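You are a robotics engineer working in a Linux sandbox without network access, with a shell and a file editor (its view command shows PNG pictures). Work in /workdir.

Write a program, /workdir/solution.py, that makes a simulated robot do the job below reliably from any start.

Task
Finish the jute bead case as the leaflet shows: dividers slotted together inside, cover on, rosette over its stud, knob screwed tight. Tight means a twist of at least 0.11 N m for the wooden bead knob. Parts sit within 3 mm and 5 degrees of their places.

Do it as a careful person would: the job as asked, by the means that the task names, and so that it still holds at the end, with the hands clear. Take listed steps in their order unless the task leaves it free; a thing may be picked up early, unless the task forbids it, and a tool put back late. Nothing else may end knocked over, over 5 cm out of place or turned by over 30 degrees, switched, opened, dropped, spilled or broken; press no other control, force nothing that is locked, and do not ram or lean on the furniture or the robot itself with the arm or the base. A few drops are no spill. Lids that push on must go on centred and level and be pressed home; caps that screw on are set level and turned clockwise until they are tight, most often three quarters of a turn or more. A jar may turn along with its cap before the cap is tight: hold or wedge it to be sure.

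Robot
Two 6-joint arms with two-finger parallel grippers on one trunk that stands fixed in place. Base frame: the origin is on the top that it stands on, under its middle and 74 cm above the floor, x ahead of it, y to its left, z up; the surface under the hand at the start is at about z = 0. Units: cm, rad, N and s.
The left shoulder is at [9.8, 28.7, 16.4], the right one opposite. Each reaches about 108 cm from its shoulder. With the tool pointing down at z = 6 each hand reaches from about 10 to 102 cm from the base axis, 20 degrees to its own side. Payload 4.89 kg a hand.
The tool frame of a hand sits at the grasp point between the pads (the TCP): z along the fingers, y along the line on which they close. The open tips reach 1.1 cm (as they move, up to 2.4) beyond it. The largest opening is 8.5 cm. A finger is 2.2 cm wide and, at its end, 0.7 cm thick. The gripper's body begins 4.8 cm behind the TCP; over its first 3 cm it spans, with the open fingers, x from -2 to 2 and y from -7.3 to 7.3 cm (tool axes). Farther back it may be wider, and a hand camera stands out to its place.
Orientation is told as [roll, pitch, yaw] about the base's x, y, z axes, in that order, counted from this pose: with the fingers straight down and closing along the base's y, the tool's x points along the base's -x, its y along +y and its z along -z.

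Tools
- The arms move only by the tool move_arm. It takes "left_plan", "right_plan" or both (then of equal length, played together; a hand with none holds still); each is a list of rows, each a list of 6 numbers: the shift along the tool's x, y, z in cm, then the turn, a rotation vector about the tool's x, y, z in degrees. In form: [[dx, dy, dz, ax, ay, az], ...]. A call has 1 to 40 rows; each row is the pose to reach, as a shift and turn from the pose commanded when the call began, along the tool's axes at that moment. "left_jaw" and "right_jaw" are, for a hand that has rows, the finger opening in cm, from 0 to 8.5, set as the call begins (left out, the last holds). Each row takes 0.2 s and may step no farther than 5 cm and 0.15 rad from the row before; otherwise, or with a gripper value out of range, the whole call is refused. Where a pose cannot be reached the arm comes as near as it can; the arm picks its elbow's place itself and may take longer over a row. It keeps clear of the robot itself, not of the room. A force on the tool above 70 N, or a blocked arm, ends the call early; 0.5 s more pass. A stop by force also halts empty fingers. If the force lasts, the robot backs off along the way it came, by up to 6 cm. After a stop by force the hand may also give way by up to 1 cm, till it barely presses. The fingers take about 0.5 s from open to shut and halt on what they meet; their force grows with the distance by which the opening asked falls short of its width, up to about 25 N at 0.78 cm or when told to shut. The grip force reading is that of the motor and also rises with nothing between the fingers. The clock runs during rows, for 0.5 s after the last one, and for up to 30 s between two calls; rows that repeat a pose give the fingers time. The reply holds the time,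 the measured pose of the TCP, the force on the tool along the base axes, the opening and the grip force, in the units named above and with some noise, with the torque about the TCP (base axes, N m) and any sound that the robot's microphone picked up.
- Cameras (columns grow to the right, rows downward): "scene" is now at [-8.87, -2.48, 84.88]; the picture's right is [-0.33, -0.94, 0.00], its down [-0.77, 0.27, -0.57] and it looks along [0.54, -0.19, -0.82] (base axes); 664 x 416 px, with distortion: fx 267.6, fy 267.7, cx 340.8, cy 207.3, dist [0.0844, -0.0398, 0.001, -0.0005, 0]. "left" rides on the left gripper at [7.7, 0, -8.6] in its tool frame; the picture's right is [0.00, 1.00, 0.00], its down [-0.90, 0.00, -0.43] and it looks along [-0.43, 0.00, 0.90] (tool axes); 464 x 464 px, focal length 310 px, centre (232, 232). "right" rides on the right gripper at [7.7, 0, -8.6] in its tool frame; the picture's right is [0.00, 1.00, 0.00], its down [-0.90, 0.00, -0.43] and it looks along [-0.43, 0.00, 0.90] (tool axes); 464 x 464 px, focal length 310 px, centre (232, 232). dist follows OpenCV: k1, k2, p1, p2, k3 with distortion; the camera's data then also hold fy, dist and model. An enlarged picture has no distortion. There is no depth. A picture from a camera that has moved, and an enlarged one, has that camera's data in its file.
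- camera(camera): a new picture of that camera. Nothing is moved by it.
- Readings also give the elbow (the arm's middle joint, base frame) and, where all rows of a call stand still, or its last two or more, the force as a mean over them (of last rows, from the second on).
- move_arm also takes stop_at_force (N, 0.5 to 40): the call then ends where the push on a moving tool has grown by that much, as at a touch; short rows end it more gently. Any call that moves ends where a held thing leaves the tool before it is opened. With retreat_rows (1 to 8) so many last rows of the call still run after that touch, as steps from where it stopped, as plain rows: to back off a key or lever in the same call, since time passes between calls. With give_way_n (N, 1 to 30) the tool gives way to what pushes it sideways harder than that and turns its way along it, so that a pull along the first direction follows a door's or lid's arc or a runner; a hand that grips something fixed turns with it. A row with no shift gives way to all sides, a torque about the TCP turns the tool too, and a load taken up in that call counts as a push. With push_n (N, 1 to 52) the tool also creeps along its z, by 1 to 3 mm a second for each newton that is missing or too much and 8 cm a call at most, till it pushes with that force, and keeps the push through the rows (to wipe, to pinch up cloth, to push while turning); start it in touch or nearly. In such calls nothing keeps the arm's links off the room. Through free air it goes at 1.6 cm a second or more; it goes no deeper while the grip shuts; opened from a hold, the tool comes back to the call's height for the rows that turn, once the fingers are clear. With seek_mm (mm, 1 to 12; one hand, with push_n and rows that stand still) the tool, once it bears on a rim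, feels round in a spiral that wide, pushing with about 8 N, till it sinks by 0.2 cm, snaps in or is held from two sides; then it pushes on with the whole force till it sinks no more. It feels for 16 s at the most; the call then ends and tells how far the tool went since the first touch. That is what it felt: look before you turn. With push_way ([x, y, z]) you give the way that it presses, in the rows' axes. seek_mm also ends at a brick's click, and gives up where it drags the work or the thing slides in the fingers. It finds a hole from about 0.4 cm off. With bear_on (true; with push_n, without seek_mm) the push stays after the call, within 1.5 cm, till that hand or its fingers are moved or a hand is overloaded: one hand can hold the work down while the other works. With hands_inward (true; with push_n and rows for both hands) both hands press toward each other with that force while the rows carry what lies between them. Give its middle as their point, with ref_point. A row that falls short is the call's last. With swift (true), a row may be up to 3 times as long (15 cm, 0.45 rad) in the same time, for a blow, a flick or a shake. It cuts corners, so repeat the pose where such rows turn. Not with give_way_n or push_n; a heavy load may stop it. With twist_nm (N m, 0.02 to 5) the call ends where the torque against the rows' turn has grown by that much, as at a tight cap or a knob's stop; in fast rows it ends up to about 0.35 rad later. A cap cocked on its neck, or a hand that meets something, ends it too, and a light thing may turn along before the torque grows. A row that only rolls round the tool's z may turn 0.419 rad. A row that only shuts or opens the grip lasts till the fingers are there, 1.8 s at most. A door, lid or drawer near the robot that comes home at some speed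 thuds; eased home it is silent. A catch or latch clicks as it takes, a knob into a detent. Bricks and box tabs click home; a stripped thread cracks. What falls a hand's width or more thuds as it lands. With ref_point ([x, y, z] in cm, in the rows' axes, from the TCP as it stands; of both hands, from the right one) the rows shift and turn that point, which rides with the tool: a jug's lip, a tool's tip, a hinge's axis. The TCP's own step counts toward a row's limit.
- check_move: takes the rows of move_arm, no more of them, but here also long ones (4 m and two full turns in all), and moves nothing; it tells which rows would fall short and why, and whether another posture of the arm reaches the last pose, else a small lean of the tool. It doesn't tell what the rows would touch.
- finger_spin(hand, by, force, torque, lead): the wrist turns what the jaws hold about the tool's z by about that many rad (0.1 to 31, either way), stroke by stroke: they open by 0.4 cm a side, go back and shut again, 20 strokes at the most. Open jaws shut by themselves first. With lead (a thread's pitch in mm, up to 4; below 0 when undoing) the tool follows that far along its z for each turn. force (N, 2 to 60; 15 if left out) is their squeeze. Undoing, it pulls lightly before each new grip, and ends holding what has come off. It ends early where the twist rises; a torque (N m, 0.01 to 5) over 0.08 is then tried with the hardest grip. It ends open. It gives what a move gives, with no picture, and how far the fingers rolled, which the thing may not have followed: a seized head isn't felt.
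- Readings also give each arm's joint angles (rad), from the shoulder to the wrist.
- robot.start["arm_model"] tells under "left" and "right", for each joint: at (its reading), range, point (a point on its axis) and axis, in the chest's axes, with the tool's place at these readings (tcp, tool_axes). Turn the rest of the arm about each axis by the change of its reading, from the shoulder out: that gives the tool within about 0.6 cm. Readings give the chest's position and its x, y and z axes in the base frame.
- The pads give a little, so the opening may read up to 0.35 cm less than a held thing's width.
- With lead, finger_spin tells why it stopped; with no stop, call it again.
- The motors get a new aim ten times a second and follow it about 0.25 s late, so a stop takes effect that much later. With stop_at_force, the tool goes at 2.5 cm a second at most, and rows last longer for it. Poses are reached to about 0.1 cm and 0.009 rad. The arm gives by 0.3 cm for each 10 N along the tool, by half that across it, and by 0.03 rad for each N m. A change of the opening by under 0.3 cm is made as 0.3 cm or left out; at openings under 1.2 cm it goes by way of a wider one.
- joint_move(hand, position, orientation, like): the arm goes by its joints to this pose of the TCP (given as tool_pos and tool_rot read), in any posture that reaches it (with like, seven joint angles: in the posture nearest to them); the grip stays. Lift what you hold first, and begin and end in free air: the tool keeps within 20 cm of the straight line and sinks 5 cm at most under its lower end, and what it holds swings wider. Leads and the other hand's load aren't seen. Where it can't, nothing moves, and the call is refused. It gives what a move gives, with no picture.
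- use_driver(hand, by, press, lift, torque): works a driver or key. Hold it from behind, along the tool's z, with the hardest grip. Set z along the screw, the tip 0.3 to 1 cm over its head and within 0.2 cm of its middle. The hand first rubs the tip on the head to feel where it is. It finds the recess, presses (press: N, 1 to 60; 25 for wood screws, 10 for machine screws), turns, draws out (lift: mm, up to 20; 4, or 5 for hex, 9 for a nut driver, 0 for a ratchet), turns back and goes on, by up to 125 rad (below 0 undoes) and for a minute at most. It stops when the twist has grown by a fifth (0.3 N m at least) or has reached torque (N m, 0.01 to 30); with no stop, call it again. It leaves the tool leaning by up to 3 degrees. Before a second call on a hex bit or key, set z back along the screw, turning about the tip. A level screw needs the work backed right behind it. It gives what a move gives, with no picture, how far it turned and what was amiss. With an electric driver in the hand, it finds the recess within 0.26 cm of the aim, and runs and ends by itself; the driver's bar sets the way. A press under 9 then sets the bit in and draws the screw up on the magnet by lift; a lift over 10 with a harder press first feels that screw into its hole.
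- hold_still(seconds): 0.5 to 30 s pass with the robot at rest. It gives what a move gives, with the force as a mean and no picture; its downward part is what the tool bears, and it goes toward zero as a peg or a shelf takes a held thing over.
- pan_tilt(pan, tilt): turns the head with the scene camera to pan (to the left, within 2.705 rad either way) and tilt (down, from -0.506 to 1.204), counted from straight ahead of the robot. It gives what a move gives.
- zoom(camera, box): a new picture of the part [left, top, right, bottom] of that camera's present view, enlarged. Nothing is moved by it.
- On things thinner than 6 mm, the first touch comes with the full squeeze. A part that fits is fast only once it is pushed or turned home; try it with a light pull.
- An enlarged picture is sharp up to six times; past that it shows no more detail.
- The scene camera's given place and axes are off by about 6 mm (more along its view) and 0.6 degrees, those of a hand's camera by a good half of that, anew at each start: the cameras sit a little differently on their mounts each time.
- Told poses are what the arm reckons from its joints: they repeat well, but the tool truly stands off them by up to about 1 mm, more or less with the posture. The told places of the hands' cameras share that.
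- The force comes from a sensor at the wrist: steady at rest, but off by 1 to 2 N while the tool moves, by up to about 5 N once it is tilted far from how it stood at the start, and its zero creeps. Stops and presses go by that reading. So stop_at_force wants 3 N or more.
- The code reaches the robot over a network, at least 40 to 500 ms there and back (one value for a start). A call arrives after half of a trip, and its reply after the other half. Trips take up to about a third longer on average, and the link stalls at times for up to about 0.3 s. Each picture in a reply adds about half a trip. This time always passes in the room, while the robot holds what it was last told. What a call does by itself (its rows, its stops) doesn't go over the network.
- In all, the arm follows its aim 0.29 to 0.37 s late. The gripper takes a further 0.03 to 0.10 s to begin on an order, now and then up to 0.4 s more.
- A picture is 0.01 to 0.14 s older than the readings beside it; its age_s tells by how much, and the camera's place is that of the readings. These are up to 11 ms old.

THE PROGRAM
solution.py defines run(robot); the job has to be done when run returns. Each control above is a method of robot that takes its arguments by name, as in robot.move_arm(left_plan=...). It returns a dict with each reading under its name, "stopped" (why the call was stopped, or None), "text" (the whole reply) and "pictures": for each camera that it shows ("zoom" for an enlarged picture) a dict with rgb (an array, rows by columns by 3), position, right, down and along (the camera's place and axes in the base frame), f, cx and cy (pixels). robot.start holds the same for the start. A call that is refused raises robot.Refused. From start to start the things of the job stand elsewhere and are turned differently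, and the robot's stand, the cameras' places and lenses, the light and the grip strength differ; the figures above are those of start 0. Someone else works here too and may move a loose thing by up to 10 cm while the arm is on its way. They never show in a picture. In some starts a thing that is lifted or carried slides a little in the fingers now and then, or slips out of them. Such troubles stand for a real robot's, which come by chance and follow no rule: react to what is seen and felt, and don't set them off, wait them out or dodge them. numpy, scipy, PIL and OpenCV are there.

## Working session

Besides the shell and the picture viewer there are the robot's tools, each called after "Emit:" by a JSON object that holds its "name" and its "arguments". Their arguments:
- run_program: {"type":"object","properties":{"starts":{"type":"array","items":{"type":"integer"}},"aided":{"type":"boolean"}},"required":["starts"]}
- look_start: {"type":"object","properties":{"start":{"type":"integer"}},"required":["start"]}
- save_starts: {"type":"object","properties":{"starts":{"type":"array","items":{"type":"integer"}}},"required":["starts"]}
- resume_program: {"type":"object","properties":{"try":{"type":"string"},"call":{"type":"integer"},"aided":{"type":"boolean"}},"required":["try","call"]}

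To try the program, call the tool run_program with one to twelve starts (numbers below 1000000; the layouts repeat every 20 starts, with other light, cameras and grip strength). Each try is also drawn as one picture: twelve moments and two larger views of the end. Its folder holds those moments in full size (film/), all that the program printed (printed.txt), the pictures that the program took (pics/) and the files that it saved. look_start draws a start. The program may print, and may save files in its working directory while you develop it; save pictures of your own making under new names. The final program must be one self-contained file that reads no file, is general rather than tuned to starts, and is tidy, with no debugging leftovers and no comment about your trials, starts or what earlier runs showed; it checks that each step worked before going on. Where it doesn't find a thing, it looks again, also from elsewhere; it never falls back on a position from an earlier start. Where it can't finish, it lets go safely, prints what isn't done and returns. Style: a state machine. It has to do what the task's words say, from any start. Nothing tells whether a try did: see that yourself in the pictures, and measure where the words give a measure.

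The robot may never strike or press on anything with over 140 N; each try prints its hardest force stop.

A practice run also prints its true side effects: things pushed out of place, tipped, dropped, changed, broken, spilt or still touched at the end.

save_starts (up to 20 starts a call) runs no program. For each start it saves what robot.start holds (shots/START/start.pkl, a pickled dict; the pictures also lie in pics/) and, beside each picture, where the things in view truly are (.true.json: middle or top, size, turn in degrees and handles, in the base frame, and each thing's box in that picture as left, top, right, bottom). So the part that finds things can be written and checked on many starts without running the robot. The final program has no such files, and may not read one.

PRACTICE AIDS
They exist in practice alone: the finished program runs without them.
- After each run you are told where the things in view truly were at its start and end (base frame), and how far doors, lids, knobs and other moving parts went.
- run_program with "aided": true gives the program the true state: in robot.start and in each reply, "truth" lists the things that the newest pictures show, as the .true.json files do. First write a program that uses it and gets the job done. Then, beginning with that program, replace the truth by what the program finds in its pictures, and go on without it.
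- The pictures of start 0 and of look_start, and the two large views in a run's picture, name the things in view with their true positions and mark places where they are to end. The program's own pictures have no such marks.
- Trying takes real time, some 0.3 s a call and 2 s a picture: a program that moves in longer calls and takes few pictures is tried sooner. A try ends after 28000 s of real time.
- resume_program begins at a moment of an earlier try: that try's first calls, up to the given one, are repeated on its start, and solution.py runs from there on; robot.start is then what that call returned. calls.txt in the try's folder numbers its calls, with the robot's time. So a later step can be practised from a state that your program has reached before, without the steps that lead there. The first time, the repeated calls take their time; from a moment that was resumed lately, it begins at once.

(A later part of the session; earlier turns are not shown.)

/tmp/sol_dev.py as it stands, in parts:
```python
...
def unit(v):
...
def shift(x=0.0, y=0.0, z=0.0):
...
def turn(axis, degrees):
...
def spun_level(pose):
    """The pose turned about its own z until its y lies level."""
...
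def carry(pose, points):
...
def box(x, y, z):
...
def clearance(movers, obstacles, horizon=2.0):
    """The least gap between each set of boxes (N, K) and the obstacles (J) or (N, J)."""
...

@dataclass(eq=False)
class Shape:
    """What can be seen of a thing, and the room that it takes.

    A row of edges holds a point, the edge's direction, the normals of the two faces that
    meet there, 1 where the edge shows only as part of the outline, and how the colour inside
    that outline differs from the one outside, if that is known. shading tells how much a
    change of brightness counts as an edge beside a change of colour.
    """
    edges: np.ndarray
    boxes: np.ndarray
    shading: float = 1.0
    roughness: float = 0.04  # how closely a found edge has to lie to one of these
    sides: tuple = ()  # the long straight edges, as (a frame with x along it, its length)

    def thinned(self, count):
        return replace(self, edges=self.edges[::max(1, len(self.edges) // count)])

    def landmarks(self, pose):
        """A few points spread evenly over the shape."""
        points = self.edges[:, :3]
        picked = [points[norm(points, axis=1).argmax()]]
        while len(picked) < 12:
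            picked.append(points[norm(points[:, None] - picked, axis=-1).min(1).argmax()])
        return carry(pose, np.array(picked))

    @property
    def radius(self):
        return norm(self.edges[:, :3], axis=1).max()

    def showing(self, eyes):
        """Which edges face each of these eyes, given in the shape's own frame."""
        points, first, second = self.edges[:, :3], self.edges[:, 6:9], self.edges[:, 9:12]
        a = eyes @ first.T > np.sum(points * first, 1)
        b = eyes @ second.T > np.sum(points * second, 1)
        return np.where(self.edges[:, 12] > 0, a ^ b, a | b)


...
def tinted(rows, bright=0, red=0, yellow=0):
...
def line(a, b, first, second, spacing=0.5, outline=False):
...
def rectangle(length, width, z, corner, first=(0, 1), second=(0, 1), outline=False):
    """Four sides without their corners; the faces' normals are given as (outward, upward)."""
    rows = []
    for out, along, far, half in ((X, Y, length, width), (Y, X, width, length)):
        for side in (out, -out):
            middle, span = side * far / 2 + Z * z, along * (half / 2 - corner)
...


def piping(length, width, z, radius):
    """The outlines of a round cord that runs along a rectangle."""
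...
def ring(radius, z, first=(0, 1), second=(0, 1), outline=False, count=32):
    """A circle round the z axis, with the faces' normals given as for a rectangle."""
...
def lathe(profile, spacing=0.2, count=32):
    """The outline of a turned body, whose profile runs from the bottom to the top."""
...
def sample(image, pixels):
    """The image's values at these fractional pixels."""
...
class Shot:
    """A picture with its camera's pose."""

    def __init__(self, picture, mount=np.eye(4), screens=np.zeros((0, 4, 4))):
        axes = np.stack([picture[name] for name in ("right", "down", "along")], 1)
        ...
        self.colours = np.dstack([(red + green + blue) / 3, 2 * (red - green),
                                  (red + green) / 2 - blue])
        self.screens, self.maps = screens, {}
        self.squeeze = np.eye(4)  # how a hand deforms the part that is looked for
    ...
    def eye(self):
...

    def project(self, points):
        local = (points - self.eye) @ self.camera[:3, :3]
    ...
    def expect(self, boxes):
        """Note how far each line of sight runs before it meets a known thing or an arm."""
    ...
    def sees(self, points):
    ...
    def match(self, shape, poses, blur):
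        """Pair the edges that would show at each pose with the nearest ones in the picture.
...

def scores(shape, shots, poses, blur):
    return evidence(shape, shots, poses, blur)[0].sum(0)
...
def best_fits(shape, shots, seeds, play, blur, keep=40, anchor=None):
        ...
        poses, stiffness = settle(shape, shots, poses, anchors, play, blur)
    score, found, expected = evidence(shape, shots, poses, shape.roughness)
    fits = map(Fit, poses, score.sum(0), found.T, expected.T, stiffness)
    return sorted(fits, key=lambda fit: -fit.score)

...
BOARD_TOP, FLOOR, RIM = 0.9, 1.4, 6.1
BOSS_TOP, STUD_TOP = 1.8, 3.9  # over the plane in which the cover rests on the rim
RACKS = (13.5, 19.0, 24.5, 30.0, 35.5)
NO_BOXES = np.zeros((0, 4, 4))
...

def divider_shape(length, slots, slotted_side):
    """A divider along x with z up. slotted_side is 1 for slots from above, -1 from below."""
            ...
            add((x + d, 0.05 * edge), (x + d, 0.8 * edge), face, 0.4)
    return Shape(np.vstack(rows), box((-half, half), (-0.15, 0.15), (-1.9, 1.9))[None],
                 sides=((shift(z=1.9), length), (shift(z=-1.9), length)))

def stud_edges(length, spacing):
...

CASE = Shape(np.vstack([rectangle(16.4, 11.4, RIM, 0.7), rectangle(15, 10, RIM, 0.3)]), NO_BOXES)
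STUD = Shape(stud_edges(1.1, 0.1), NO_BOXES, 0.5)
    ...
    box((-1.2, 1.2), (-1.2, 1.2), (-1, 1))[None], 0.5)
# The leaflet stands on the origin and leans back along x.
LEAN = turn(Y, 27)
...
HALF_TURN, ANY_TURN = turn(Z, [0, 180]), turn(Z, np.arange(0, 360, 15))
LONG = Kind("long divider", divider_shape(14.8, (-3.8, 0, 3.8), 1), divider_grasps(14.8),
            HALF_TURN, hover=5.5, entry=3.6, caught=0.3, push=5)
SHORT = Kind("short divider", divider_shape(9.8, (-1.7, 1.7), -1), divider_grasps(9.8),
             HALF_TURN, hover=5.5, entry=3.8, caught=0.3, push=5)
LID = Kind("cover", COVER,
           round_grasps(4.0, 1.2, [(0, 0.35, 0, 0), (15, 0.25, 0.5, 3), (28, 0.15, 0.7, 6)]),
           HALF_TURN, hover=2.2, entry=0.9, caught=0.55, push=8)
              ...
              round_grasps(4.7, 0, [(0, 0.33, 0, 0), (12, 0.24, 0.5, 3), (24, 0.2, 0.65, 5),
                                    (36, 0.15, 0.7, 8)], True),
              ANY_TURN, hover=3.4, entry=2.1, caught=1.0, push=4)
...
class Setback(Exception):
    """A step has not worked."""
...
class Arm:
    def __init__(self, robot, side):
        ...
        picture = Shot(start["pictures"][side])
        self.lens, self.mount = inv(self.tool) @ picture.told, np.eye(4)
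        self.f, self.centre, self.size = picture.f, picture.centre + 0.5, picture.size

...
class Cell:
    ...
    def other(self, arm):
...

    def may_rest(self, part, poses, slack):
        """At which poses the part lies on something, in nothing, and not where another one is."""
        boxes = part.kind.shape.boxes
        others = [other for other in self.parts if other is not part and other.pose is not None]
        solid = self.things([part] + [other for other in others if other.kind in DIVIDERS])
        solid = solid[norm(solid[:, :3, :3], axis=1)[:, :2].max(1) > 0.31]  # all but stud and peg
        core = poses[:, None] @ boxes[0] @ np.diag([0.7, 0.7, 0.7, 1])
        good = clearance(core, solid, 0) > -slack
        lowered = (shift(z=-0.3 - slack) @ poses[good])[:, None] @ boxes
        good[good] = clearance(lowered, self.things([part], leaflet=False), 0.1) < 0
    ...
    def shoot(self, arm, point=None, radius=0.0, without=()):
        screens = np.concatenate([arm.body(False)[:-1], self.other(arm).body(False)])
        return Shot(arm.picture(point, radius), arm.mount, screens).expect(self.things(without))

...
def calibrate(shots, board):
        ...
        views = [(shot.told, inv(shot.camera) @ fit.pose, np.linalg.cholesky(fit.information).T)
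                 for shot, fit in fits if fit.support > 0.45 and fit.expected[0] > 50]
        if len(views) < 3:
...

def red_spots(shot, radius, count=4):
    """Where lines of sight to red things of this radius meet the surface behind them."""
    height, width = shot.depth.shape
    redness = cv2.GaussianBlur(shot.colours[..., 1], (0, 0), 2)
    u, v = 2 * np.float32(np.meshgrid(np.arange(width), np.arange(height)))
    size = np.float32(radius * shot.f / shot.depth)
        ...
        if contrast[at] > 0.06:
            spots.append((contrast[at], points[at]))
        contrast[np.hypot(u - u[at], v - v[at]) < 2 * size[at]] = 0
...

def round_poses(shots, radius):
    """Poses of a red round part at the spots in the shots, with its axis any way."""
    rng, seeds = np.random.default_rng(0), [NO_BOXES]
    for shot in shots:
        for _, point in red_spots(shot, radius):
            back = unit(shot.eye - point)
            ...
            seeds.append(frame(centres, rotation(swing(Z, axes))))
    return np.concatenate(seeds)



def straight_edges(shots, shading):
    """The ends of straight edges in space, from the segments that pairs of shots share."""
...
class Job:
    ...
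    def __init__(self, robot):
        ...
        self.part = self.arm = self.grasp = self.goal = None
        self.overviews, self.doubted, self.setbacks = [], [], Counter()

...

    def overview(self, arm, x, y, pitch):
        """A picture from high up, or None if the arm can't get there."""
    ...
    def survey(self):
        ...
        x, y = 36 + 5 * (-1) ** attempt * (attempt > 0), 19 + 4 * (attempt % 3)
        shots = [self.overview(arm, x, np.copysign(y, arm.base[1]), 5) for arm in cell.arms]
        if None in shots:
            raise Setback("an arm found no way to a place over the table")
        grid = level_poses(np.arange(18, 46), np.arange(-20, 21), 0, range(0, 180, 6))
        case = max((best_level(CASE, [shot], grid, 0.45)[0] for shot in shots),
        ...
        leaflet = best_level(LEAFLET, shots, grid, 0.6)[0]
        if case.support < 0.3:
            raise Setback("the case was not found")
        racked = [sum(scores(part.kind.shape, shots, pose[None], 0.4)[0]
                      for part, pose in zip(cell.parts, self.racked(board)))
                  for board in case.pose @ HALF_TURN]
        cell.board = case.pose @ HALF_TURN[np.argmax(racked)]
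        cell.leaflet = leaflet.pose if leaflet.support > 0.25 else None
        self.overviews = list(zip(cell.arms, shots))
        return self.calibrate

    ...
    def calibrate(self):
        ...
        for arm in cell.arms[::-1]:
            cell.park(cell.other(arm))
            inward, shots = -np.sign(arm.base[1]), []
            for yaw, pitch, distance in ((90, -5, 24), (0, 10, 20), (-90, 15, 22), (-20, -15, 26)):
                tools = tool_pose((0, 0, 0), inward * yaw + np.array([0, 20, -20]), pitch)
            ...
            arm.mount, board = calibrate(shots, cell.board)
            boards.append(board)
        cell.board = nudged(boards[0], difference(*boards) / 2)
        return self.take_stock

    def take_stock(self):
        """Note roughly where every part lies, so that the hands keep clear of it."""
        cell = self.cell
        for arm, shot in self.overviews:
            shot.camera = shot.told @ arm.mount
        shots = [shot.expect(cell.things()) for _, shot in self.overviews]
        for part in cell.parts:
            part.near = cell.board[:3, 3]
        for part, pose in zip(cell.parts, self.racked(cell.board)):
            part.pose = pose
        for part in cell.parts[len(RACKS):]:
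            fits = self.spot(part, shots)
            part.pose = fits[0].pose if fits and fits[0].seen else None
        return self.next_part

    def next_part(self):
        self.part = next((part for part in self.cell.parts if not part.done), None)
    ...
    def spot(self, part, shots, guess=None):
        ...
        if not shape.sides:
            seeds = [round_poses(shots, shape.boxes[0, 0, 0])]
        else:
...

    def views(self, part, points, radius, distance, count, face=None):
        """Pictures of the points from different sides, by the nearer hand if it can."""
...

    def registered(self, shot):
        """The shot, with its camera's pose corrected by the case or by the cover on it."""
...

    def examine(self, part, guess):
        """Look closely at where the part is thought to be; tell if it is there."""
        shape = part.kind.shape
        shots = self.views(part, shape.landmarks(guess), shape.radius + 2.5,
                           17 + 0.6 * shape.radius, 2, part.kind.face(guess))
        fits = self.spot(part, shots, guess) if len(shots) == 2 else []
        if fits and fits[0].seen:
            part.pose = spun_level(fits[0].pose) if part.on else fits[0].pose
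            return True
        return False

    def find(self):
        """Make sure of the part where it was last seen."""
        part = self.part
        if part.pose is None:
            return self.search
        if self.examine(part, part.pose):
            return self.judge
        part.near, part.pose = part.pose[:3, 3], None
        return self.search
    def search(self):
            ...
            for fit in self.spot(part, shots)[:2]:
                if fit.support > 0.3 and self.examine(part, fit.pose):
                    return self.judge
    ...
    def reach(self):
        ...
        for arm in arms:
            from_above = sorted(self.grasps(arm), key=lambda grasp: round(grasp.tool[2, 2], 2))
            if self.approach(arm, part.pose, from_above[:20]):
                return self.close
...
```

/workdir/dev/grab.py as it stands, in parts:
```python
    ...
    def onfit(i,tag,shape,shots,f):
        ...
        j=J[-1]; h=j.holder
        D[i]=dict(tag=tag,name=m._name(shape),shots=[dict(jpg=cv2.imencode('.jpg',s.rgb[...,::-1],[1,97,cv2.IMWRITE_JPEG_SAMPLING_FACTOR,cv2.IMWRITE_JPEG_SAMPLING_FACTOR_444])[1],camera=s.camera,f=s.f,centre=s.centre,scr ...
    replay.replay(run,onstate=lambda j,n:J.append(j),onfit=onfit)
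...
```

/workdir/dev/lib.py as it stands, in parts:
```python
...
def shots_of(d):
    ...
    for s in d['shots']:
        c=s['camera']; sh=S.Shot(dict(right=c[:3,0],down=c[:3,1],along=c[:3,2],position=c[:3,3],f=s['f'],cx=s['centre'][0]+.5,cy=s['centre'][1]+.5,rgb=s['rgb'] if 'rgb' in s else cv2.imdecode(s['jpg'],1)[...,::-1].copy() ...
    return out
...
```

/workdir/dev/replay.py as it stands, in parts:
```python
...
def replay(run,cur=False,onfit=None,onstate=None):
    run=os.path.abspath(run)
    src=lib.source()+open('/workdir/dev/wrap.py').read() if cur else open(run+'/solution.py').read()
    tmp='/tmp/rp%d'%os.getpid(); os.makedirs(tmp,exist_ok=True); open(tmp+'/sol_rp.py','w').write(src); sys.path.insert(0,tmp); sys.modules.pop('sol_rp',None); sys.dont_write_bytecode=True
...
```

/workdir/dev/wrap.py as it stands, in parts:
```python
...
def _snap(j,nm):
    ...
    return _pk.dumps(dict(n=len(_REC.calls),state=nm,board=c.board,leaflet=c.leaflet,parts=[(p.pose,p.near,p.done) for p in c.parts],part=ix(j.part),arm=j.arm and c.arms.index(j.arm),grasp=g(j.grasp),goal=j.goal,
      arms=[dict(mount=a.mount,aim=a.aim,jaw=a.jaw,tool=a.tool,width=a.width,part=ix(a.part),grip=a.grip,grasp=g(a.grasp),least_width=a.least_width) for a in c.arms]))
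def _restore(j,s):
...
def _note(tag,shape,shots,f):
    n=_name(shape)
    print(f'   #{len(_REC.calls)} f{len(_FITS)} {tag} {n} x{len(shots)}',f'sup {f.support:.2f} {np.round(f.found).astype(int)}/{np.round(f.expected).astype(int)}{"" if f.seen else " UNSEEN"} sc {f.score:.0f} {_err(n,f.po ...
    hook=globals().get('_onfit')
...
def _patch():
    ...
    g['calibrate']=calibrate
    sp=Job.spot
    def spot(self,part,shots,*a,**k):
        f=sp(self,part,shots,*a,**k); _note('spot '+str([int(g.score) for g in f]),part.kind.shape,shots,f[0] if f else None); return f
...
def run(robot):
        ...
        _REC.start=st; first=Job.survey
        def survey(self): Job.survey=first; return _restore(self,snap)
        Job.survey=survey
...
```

```bash
cd /workdir && python3 - <<'E'
import sys; sys.path.insert(0,'dev')
from lib import sub,between
between('20','@dataclass(eq=False)\nclass Shape','    def thinned','''@dataclass(eq=False)
class Shape:
    """What can be seen of a thing, and the room that it takes.

    A row of edges holds a point, the edge's direction, the normals of the two faces that
    meet there, 1 where the edge shows only as part of the outline, and how the colour inside
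    that outline differs from the one outside, if that is known.
    """
    edges: np.ndarray
    boxes: np.ndarray
    shading: float = 1.0  # how much a change of brightness counts beside a change of colour
    roughness: float = 0.04  # how closely a found edge has to lie to one of these
    clarity: float = 0.6  # the share of the edges that a good picture shows
    sides: tuple = ()  # the long straight edges, as (a frame with x along it, its length)
    colour: tuple = ()  # its least and greatest hue in degrees, and its least saturation
    skin: np.ndarray = None  # points that have this colour, in rows like those of the edges

''')
sub('20','''    def __init__(self, picture, mount=np.eye(4), screens=np.zeros((0, 4, 4))):''','''    def __init__(self, picture, mount=np.eye(4), cast=0.0, screens=np.zeros((0, 4, 4))):''')
sub('20','''                                  (red + green) / 2 - blue])
''','''                                  (red + green) / 2 - blue]) - np.float32(cast)
''')
sub('20','''    def project(self, points):''','''    def unlike(self, colour):
        """Which pixels are plainly not of this colour."""
        if colour not in self.maps:
            _, red, yellow = cv2.GaussianBlur(self.colours, (0, 0), 1.5).transpose(2, 0, 1)
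            hue, (low, high, least) = np.degrees(np.arctan2(yellow, red)), colour
            alike = (low < hue) & (hue < high) & (np.hypot(red, yellow) > least)
            self.maps[colour] = ~alike & (30 < self.rgb.max(2)) & (self.rgb.max(2) < 235)
        return self.maps[colour]

    def stains(self, shape, poses):
        """For each pose: how many points of the skin show in a wrong colour, and how many show."""
        poses = self.squeeze @ poses
        points = carry(poses, shape.skin[:, :3])
        normals = shape.skin[:, 6:9] @ np.swapaxes(poses[:, :3, :3], 1, 2)
        showing = (np.sum(unit(self.eye - points) * normals, -1) > 0.3) & self.sees(points)
        u, v = np.rint(self.project(points)[0] * showing[..., None]).astype(int).T
        return (self.unlike(shape.colour)[v, u].T & showing).sum(1), showing.sum(1)

    def project(self, points):''')
between('20','@dataclass\nclass Fit','def scores(','''@dataclass
class Fit:
    pose: np.ndarray
    score: float
    found: np.ndarray  # edge points, in each shot
    expected: np.ndarray
    stained: float  # the share of the skin that has a wrong colour
    information: np.ndarray
    clarity: float

    @property
    def support(self):
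        """The share of the edges that are found; about 1 where the pose is the true one."""
        return self.found.sum() / max(self.expected.sum(), 15) / self.clarity

    @property
    def seen(self):
        """Enough of the edges are found, and neither a shot nor the colour speaks against it."""
        return (self.support > 0.62 and self.stained < 0.4
                and np.all(self.found + 3 > 0.45 * self.clarity * self.expected))


def evidence(shape, shots, poses, blur):
    """For each shot and pose: the score, the edges found and expected, and the stains."""
    totals = np.zeros((5, len(shots), len(poses)))
    for (i, shot), start in itertools.product(enumerate(shots), range(0, len(poses), 1000)):
        some = np.s_[start:start + 1000]
        n, *_, quality, chance, length = shot.match(shape, poses[some], blur)
        for total, value in zip(totals, (quality - chance / 2 - 0.15 * length, quality, length)):
            total[i] += np.bincount(n + start, value, len(poses))
        if shape.colour:
            totals[3:, i, some] = shot.stains(shape, poses[some])
    totals[0] -= 0.7 * totals[3]
    return totals


''')
sub('20','''    score, found, expected = evidence(shape, shots, poses, shape.roughness)
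    fits = map(Fit, poses, score.sum(0), found.T, expected.T, stiffness)
''','''    score, found, expected, stains, skin = evidence(shape, shots, poses, shape.roughness)
    fits = map(Fit, poses, score.sum(0), found.T, expected.T, stains.sum(0) / (skin.sum(0) + 4),
               stiffness, itertools.repeat(shape.clarity))
''')

# shapes
sub('30','def divider_shape(length, slots, slotted_side):','def divider_shape(length, slots, slotted_side, colour):')
sub('30','''    rows = []
    for face in (Y, -Y):
''','''    rows, skin = [], []
    for face in (Y, -Y):
        for z in (-0.6 * edge, 0.5 * edge):
            ends = (np.array([x, 0, z]) + 0.15 * face for x in (0.4 - half, half - 0.4))
            skin.append(line(*ends, face, face, 1.0))

''')
sub('30','''    return Shape(np.vstack(rows), box((-half, half), (-0.15, 0.15), (-1.9, 1.9))[None],
                 sides=((shift(z=1.9), length), (shift(z=-1.9), length)))''','''    skin = np.vstack(skin)
    return Shape(np.vstack(rows), box((-half, half), (-0.15, 0.15), (-1.9, 1.9))[None],
                 clarity=0.7, sides=((shift(z=1.9), length), (shift(z=-1.9), length)),
                 colour=colour, skin=skin[np.abs(skin[:, :1] - slots).min(1) > 0.35])''')
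between('30','CASE = Shape(','# The leaflet stands','''TAN, PURPLE, PINK, RUST = (28, 85, 0.06), (-55, 22, 0.15), (-5, 19, 0.35), (14, 33, 0.33)
DOWN = (0, -1)
CASE = Shape(np.vstack([rectangle(16.4, 11.4, RIM, 0.7), rectangle(15, 10, RIM, 0.3)]), NO_BOXES)
STUD = Shape(stud_edges(1.1, 0.1), NO_BOXES, shading=0.5)
COVER = Shape(
    np.vstack([tinted(piping(16.12, 11.12, 0.52, 0.18), bright=1, red=-0.5, yellow=-0.7),
               rectangle(16.34, 11.34, 0.07, 0.7, DOWN, (0.8, 0.6), True),
               ring(1.97, BOSS_TOP, count=24), stud_edges(2.0, 0.3)[::2]]),
    np.array([box((-8.2, 8.2), (-5.7, 5.7), (0, 0.65)), box((-7.4, 7.4), (-4.9, 4.9), (-0.7, 0)),
              box((-2, 2), (-2, 2), (0.65, BOSS_TOP)),
              box((-0.3, 0.3), (-0.3, 0.3), (BOSS_TOP, STUD_TOP))]),
    shading=0.7, roughness=0.07, clarity=0.54,
    sides=((shift(0, 5.6, 0.5), 16.4), (shift(8.1, 0, 0.5) @ turn(Z, 90), 11.4)))
ROSETTE = Shape(
    np.vstack([tinted(lathe([(0, -0.45), (2.3, -0.45), (2.39, -0.33), (2.39, 0), (2.28, 0.13),
                             (0, 0.13)], 0.2, 48), red=1),
               tinted(ring(0.82, 0.28), red=-1, yellow=1),
               tinted(ring(0.39, 0.36, count=20), red=0.3, yellow=-1),
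               ring(0.35, -0.45, DOWN, DOWN, count=20)]),
    turn(Z, [0, 45, 90, 135]) @ box((-2.4, 2.4), (-1, 1), (-0.45, 0.45)),
    shading=0.25, roughness=0.05, clarity=0.52, colour=PINK,
    skin=np.vstack([ring(1.3, 0.3, count=8), ring(1.95, 0.2, count=12),
                    ring(0.62, -0.45, DOWN, count=12), ring(1.9, -0.45, DOWN, count=12)]))
KNOB = Shape(
    np.vstack([lathe([(0, -1), (0.86, -1), (1.19, -0.56), (1.19, 0.56), (0.86, 1), (0, 1)], 0.15),
               ring(0.33, 1, count=24), ring(0.33, -1, DOWN, DOWN, count=24)]),
    box((-1.2, 1.2), (-1.2, 1.2), (-1, 1))[None], shading=0.5, clarity=0.68, colour=RUST,
    skin=np.vstack([ring(0.65, 1, count=10), ring(0.65, -1, DOWN, count=10),
                    ring(1.19, 0.3, (1, 0), count=14), ring(1.19, -0.3, (1, 0), count=14)]))
''')
sub('30','divider_shape(14.8, (-3.8, 0, 3.8), 1)','divider_shape(14.8, (-3.8, 0, 3.8), 1, TAN)')
sub('30','divider_shape(9.8, (-1.7, 1.7), -1)','divider_shape(9.8, (-1.7, 1.7), -1, PURPLE)')
sub('30','''                                    (36, 0.15, 0.7, 8)], True),''','''                                    (36, 0.15, 0.7, 8), (50, 0.2, 0.8, 11), (62, 0.25, 0.82, 14)],
                           True),''')
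sub('40','''        self.lens, self.mount = inv(self.tool) @ picture.told, np.eye(4)
''','''        self.lens = inv(self.tool) @ picture.told
        self.mount, self.cast = np.eye(4), 0.0  # how the camera's place and colours are off
''')
sub('50','''        return Shot(arm.picture(point, radius), arm.mount, screens).expect(self.things(without))''','''        shot = Shot(arm.picture(point, radius), arm.mount, arm.cast, screens)
        return shot.expect(self.things(without))''')
between('50','    def may_rest(','        lowered =','''    def may_rest(self, part, poses, slack):
        """At which poses the part lies on something, in nothing, and not where another one is."""
        boxes = part.kind.shape.boxes
        others = [other for other in self.parts if other is not part and other.pose is not None]
        solid = self.things([each for each in self.parts if each.kind is not LID or not each.done])
        solid = solid[norm(solid[:, :3, :3], axis=1)[:, :2].max(1) > 0.31]  # but for stud and peg
        cores = poses[:, None] @ boxes @ np.diag([0.7, 0.7, 0.7, 1])
        good = clearance(cores, solid, 0) > -slack
''')
sub('60','''def red_spots(shot, radius, count=4):
    """Where lines of sight to red things of this radius meet the surface behind them."""
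    height, width = shot.depth.shape
    redness = cv2.GaussianBlur(shot.colours[..., 1], (0, 0), 2)
''','''def colour_cast(shots, board):
    """How far a camera's colours are off, going by the grey board beside the case."""
    points = carry(board, rectangle(26, 18, BOARD_TOP, 0)[:, :3])
    pixels = [(shot, shot.project(points[shot.sees(points)])[0].astype(int)) for shot in shots]
    greys = np.vstack([shot.colours[at[:, 1], at[:, 0]] for shot, at in pixels])
    return np.median(greys, 0) * (0, 1, 1)


def red_spots(shot, shape, count=4):
    """Where lines of sight to things of this size and reddish colour meet the surface behind."""
    height, width = shot.depth.shape
    radius = shape.boxes[0, 0, 0]
    redness = cv2.GaussianBlur(shot.colours[..., 1] - 0.3 * shot.unlike(shape.colour), (0, 0), 2)
''')
sub('60','''def round_poses(shots, radius):
    """Poses of a red round part at the spots in the shots, with its axis any way."""
    rng, seeds = np.random.default_rng(0), [NO_BOXES]
    for shot in shots:
        for _, point in red_spots(shot, radius):''','''def round_poses(shape, shots):
    """Poses of a red round part at the spots in the shots, with its axis any way."""
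    rng, seeds, radius = np.random.default_rng(0), [NO_BOXES], shape.boxes[0, 0, 0]
    for shot in shots:
        for point in red_spots(shot, shape):''')
sub('60','spots.append((contrast[at], points[at]))','spots.append(points[at])')
sub('60','    return np.concatenate(seeds)\n\n\n\n','    return np.concatenate(seeds)\n\n\n')
sub('60','if fit.support > 0.45 and fit.expected[0] > 50','if fit.support > 0.75 and fit.expected[0] > 50')
sub('70','round_poses(shots, shape.boxes[0, 0, 0])','round_poses(shape, shots)')
sub('70','if case.support < 0.3:','if case.support < 0.5:')
sub('70','leaflet.support > 0.25','leaflet.support > 0.4')
sub('70','''            cell.park(cell.other(arm))
            inward, shots = -np.sign(arm.base[1]), []
''','''            cell.park(cell.other(arm))
            inward, shots, arm.cast = -np.sign(arm.base[1]), [], 0.0
''')
sub('70','''            boards.append(board)
''','''            arm.cast = colour_cast([shot.expect(cell.things()) for shot in shots], board)
            boards.append(board)
''')
sub('70','''        shots = [self.overview(arm, x, np.copysign(y, arm.base[1]), 5) for arm in cell.arms]
        if None in shots:
            raise Setback("an arm found no way to a place over the table")
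''','''        shots = [self.overview(arm, x, np.copysign(y, arm.base[1])) for arm in cell.arms]
''')
between('70','    def overview(self','    def survey(self','''    def overview(self, arm, x, y):
        """A picture from high up."""
        goals = tool_pose((x, y, 36), np.array([0, 30, -30]), 5)
        if self.cell.travel(arm, goals[self.cell.gaps(arm, goals, alone=True) > 1]) is None:
            raise Setback(f"the {arm.side} arm found no way to a place over the table")
        return self.cell.shoot(arm)

''')
sub('70','''        racked = [sum(scores(part.kind.shape, shots, pose[None], 0.4)[0]
''','''        racked = [sum(scores(replace(part.kind.shape, colour=()), shots, pose[None], 0.4)[0]
''')
sub('70','''        self.overviews = list(zip(cell.arms, shots))
''','')
sub('70','self.overviews, self.doubted, self.setbacks = [], [], Counter()','self.doubted, self.setbacks = [], Counter()')
between('70','    def take_stock(self','    def next_part','''    def take_stock(self):
        """Note roughly where every part lies, so that the hands keep clear of it."""
        cell = self.cell
        for part, pose in zip(cell.parts, self.racked(cell.board)):
            part.pose = pose
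        beside = carry(cell.board, np.array([(-26, 0, 2)]))
        points = beside + ring(12, 0, count=8)[:, :3]
        shots = self.views(None, points, 40, 44, 2)
        for part in cell.parts[len(RACKS):]:
            fits = self.spot(part, shots)
            part.pose = fits[0].pose if fits and fits[0].seen else None
            part.near = beside[0]
        return self.next_part

''')
between('70','    def views(self','    def registered','''    def views(self, part, points, radius, distance, count, face=None, shots=()):
        """Pictures of the points from different sides, by the nearer hand if it can."""
        cell, shots = self.cell, list(shots)
        for arm in cell.nearest_first(np.mean(points, 0)):
            while len(shots) < count:
                eyes = [shot.eye for shot in shots] + self.doubted
                shot = cell.look(arm, points, radius, distance, eyes, 45, [part], face)
                if not shot:
                    break
                shots.append(self.registered(shot))
        return shots

''')
between('70','    def examine(self','    def find(self','''    def examine(self, part, guess):
        """Look closely at where the part may be, and again while in doubt; tell if it is there."""
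        shape, shots = part.kind.shape, []
        for _ in range(3):
            shots = self.views(part, shape.landmarks(guess), shape.radius + 2.5,
                               17 + 0.6 * shape.radius, max(len(shots) + 1, 2),
                               part.kind.face(guess), shots)
            fits = self.spot(part, shots, guess) if len(shots) > 1 else []
            if not fits or fits[0].support < 0.5:
                return False
            best, moved = fits[0], norm((fits[0].pose - guess)[:3, 3]) > 2
            guess, shots = best.pose, [] if moved else shots
            if best.seen and best.support > 0.8 and not moved:
                break
        if best.seen:
            part.pose = spun_level(best.pose) if part.on else best.pose
        return best.seen

''')
sub('70','if fit.support > 0.3 and self.examine','if fit.support > 0.5 and fit.stained < 0.5 and self.examine')
sub('70','''            from_above = sorted(self.grasps(arm), key=lambda grasp: round(grasp.tool[2, 2], 2))
            if self.approach(arm, part.pose, from_above[:20]):''','''            from_above = sorted(self.grasps(arm), key=lambda grasp: round(grasp.tool[2, 2], 2))
            if self.approach(arm, part.pose, from_above[::len(from_above) // 40 + 1]):''')
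sub('dev/wrap.py',"f'sup {f.support:.2f} {","f'sup {f.support:.2f} st {f.stained:.2f} {")
sub('dev/wrap.py',"dict(mount=a.mount,","dict(mount=a.mount,cast=a.cast,")
sub('dev/wrap.py',"    sp=Job.spot\n","    cc=g['colour_cast']\n    def colour_cast(*a):\n        c=cc(*a); print('   cast',c); return c\n    g['colour_cast']=colour_cast\n    sp=Job.spot\n")
sub('dev/grab.py',"squeeze=s.squeeze)","squeeze=s.squeeze,cast=np.log(s.rgb[0,0]+24.)@np.array([[1/3,2,.5],[1/3,-2,.5],[1/3,0,-1]])-s.colours[0,0])")
sub('dev/lib.py',"screens=s['screens']);","cast=s.get('cast',0),screens=s['screens']);")
E
cat > dev/k3.py <<'E'
import sys; sys.path.insert(0,'dev')
import lib,pickle,cv2,glob
lib.load(globals())
SH=dict(long=LONG.shape,short=SHORT.shape,rosette=ROSETTE,knob=KNOB)
out={}
for f in sorted(glob.glob('data/0*.pkl')):
    D=pickle.load(open(f,'rb'))
    # two casts per run from the first check
    d=next(d for d in D.values() if d['tag'] in('check','measure')); cs=[]
    for i,d in D.items():
        if d['pose'] is None or d['name'] not in SH: continue
        T=lib.true(d,d['name'])
        if not T: continue
        good=min(norm(d['pose'][:3,3]-t['centre']) for t in T)<.35
        shots=lib.shots_of(d)
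        for s in shots:
            B=carry(d['board'],np.array([(x,y,.9) for x in range(-36,37,2) for y in(-9.5,-8,8,9.5)])); B=B[s.sees(B)]
            if len(B)>3: cs.append(np.array([0]+[np.median(sample(s.colours[...,k],s.project(B)[0])) for k in(1,2)]))
            s.colours=s.colours-np.float32(cs[-1] if len(B)>3 else np.median(cs,0) if cs else 0)
        e=evidence(SH[d['name']],shots,d['pose'][None],.05).sum(1)[:,0]
        out.setdefault((d['name'],good),[]).append(round(e[3]/(e[4]+4),2))
for k,v in sorted(out.items()): print(k,len(v),np.array(sorted(v))[-8:] if k[1] else np.array(sorted(v)))
E
python3 dev/k3.py
```

```text
('knob', np.False_) 17 [0.   0.   0.   0.1  0.17 0.17 0.25 0.32 0.44 0.5  0.52 0.62 0.62 0.66 0.7  0.71 0.75]
('knob', np.True_) 25 [0.09 0.12 0.13 0.13 0.14 0.15 0.17 0.5 ]
('long', np.False_) 4 [0.   0.   0.13 0.24]
('long', np.True_) 64 [0.  0.  0.  0.  0.  0.  0.  0.5]
('rosette', np.False_) 9 [0.   0.   0.   0.   0.   0.   0.21 0.45 0.56]
('rosette', np.True_) 24 [0.   0.   0.   0.   0.   0.02 0.19 0.6 ]
('short', np.False_) 30 [0.   0.   0.   0.2  0.25 0.39 0.44 0.5  0.5  0.52 0.59 0.65 0.67 0.67 0.67 0.69 0.71 0.73 0.75 0.75 0.78 0.83 0.84 0.88 0.88 0.88 0.88 0.88 0.88 0.88]
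('short', np.True_) 64 [0.31 0.31 0.31 0.31 0.31 0.31 0.31 0.31]
```

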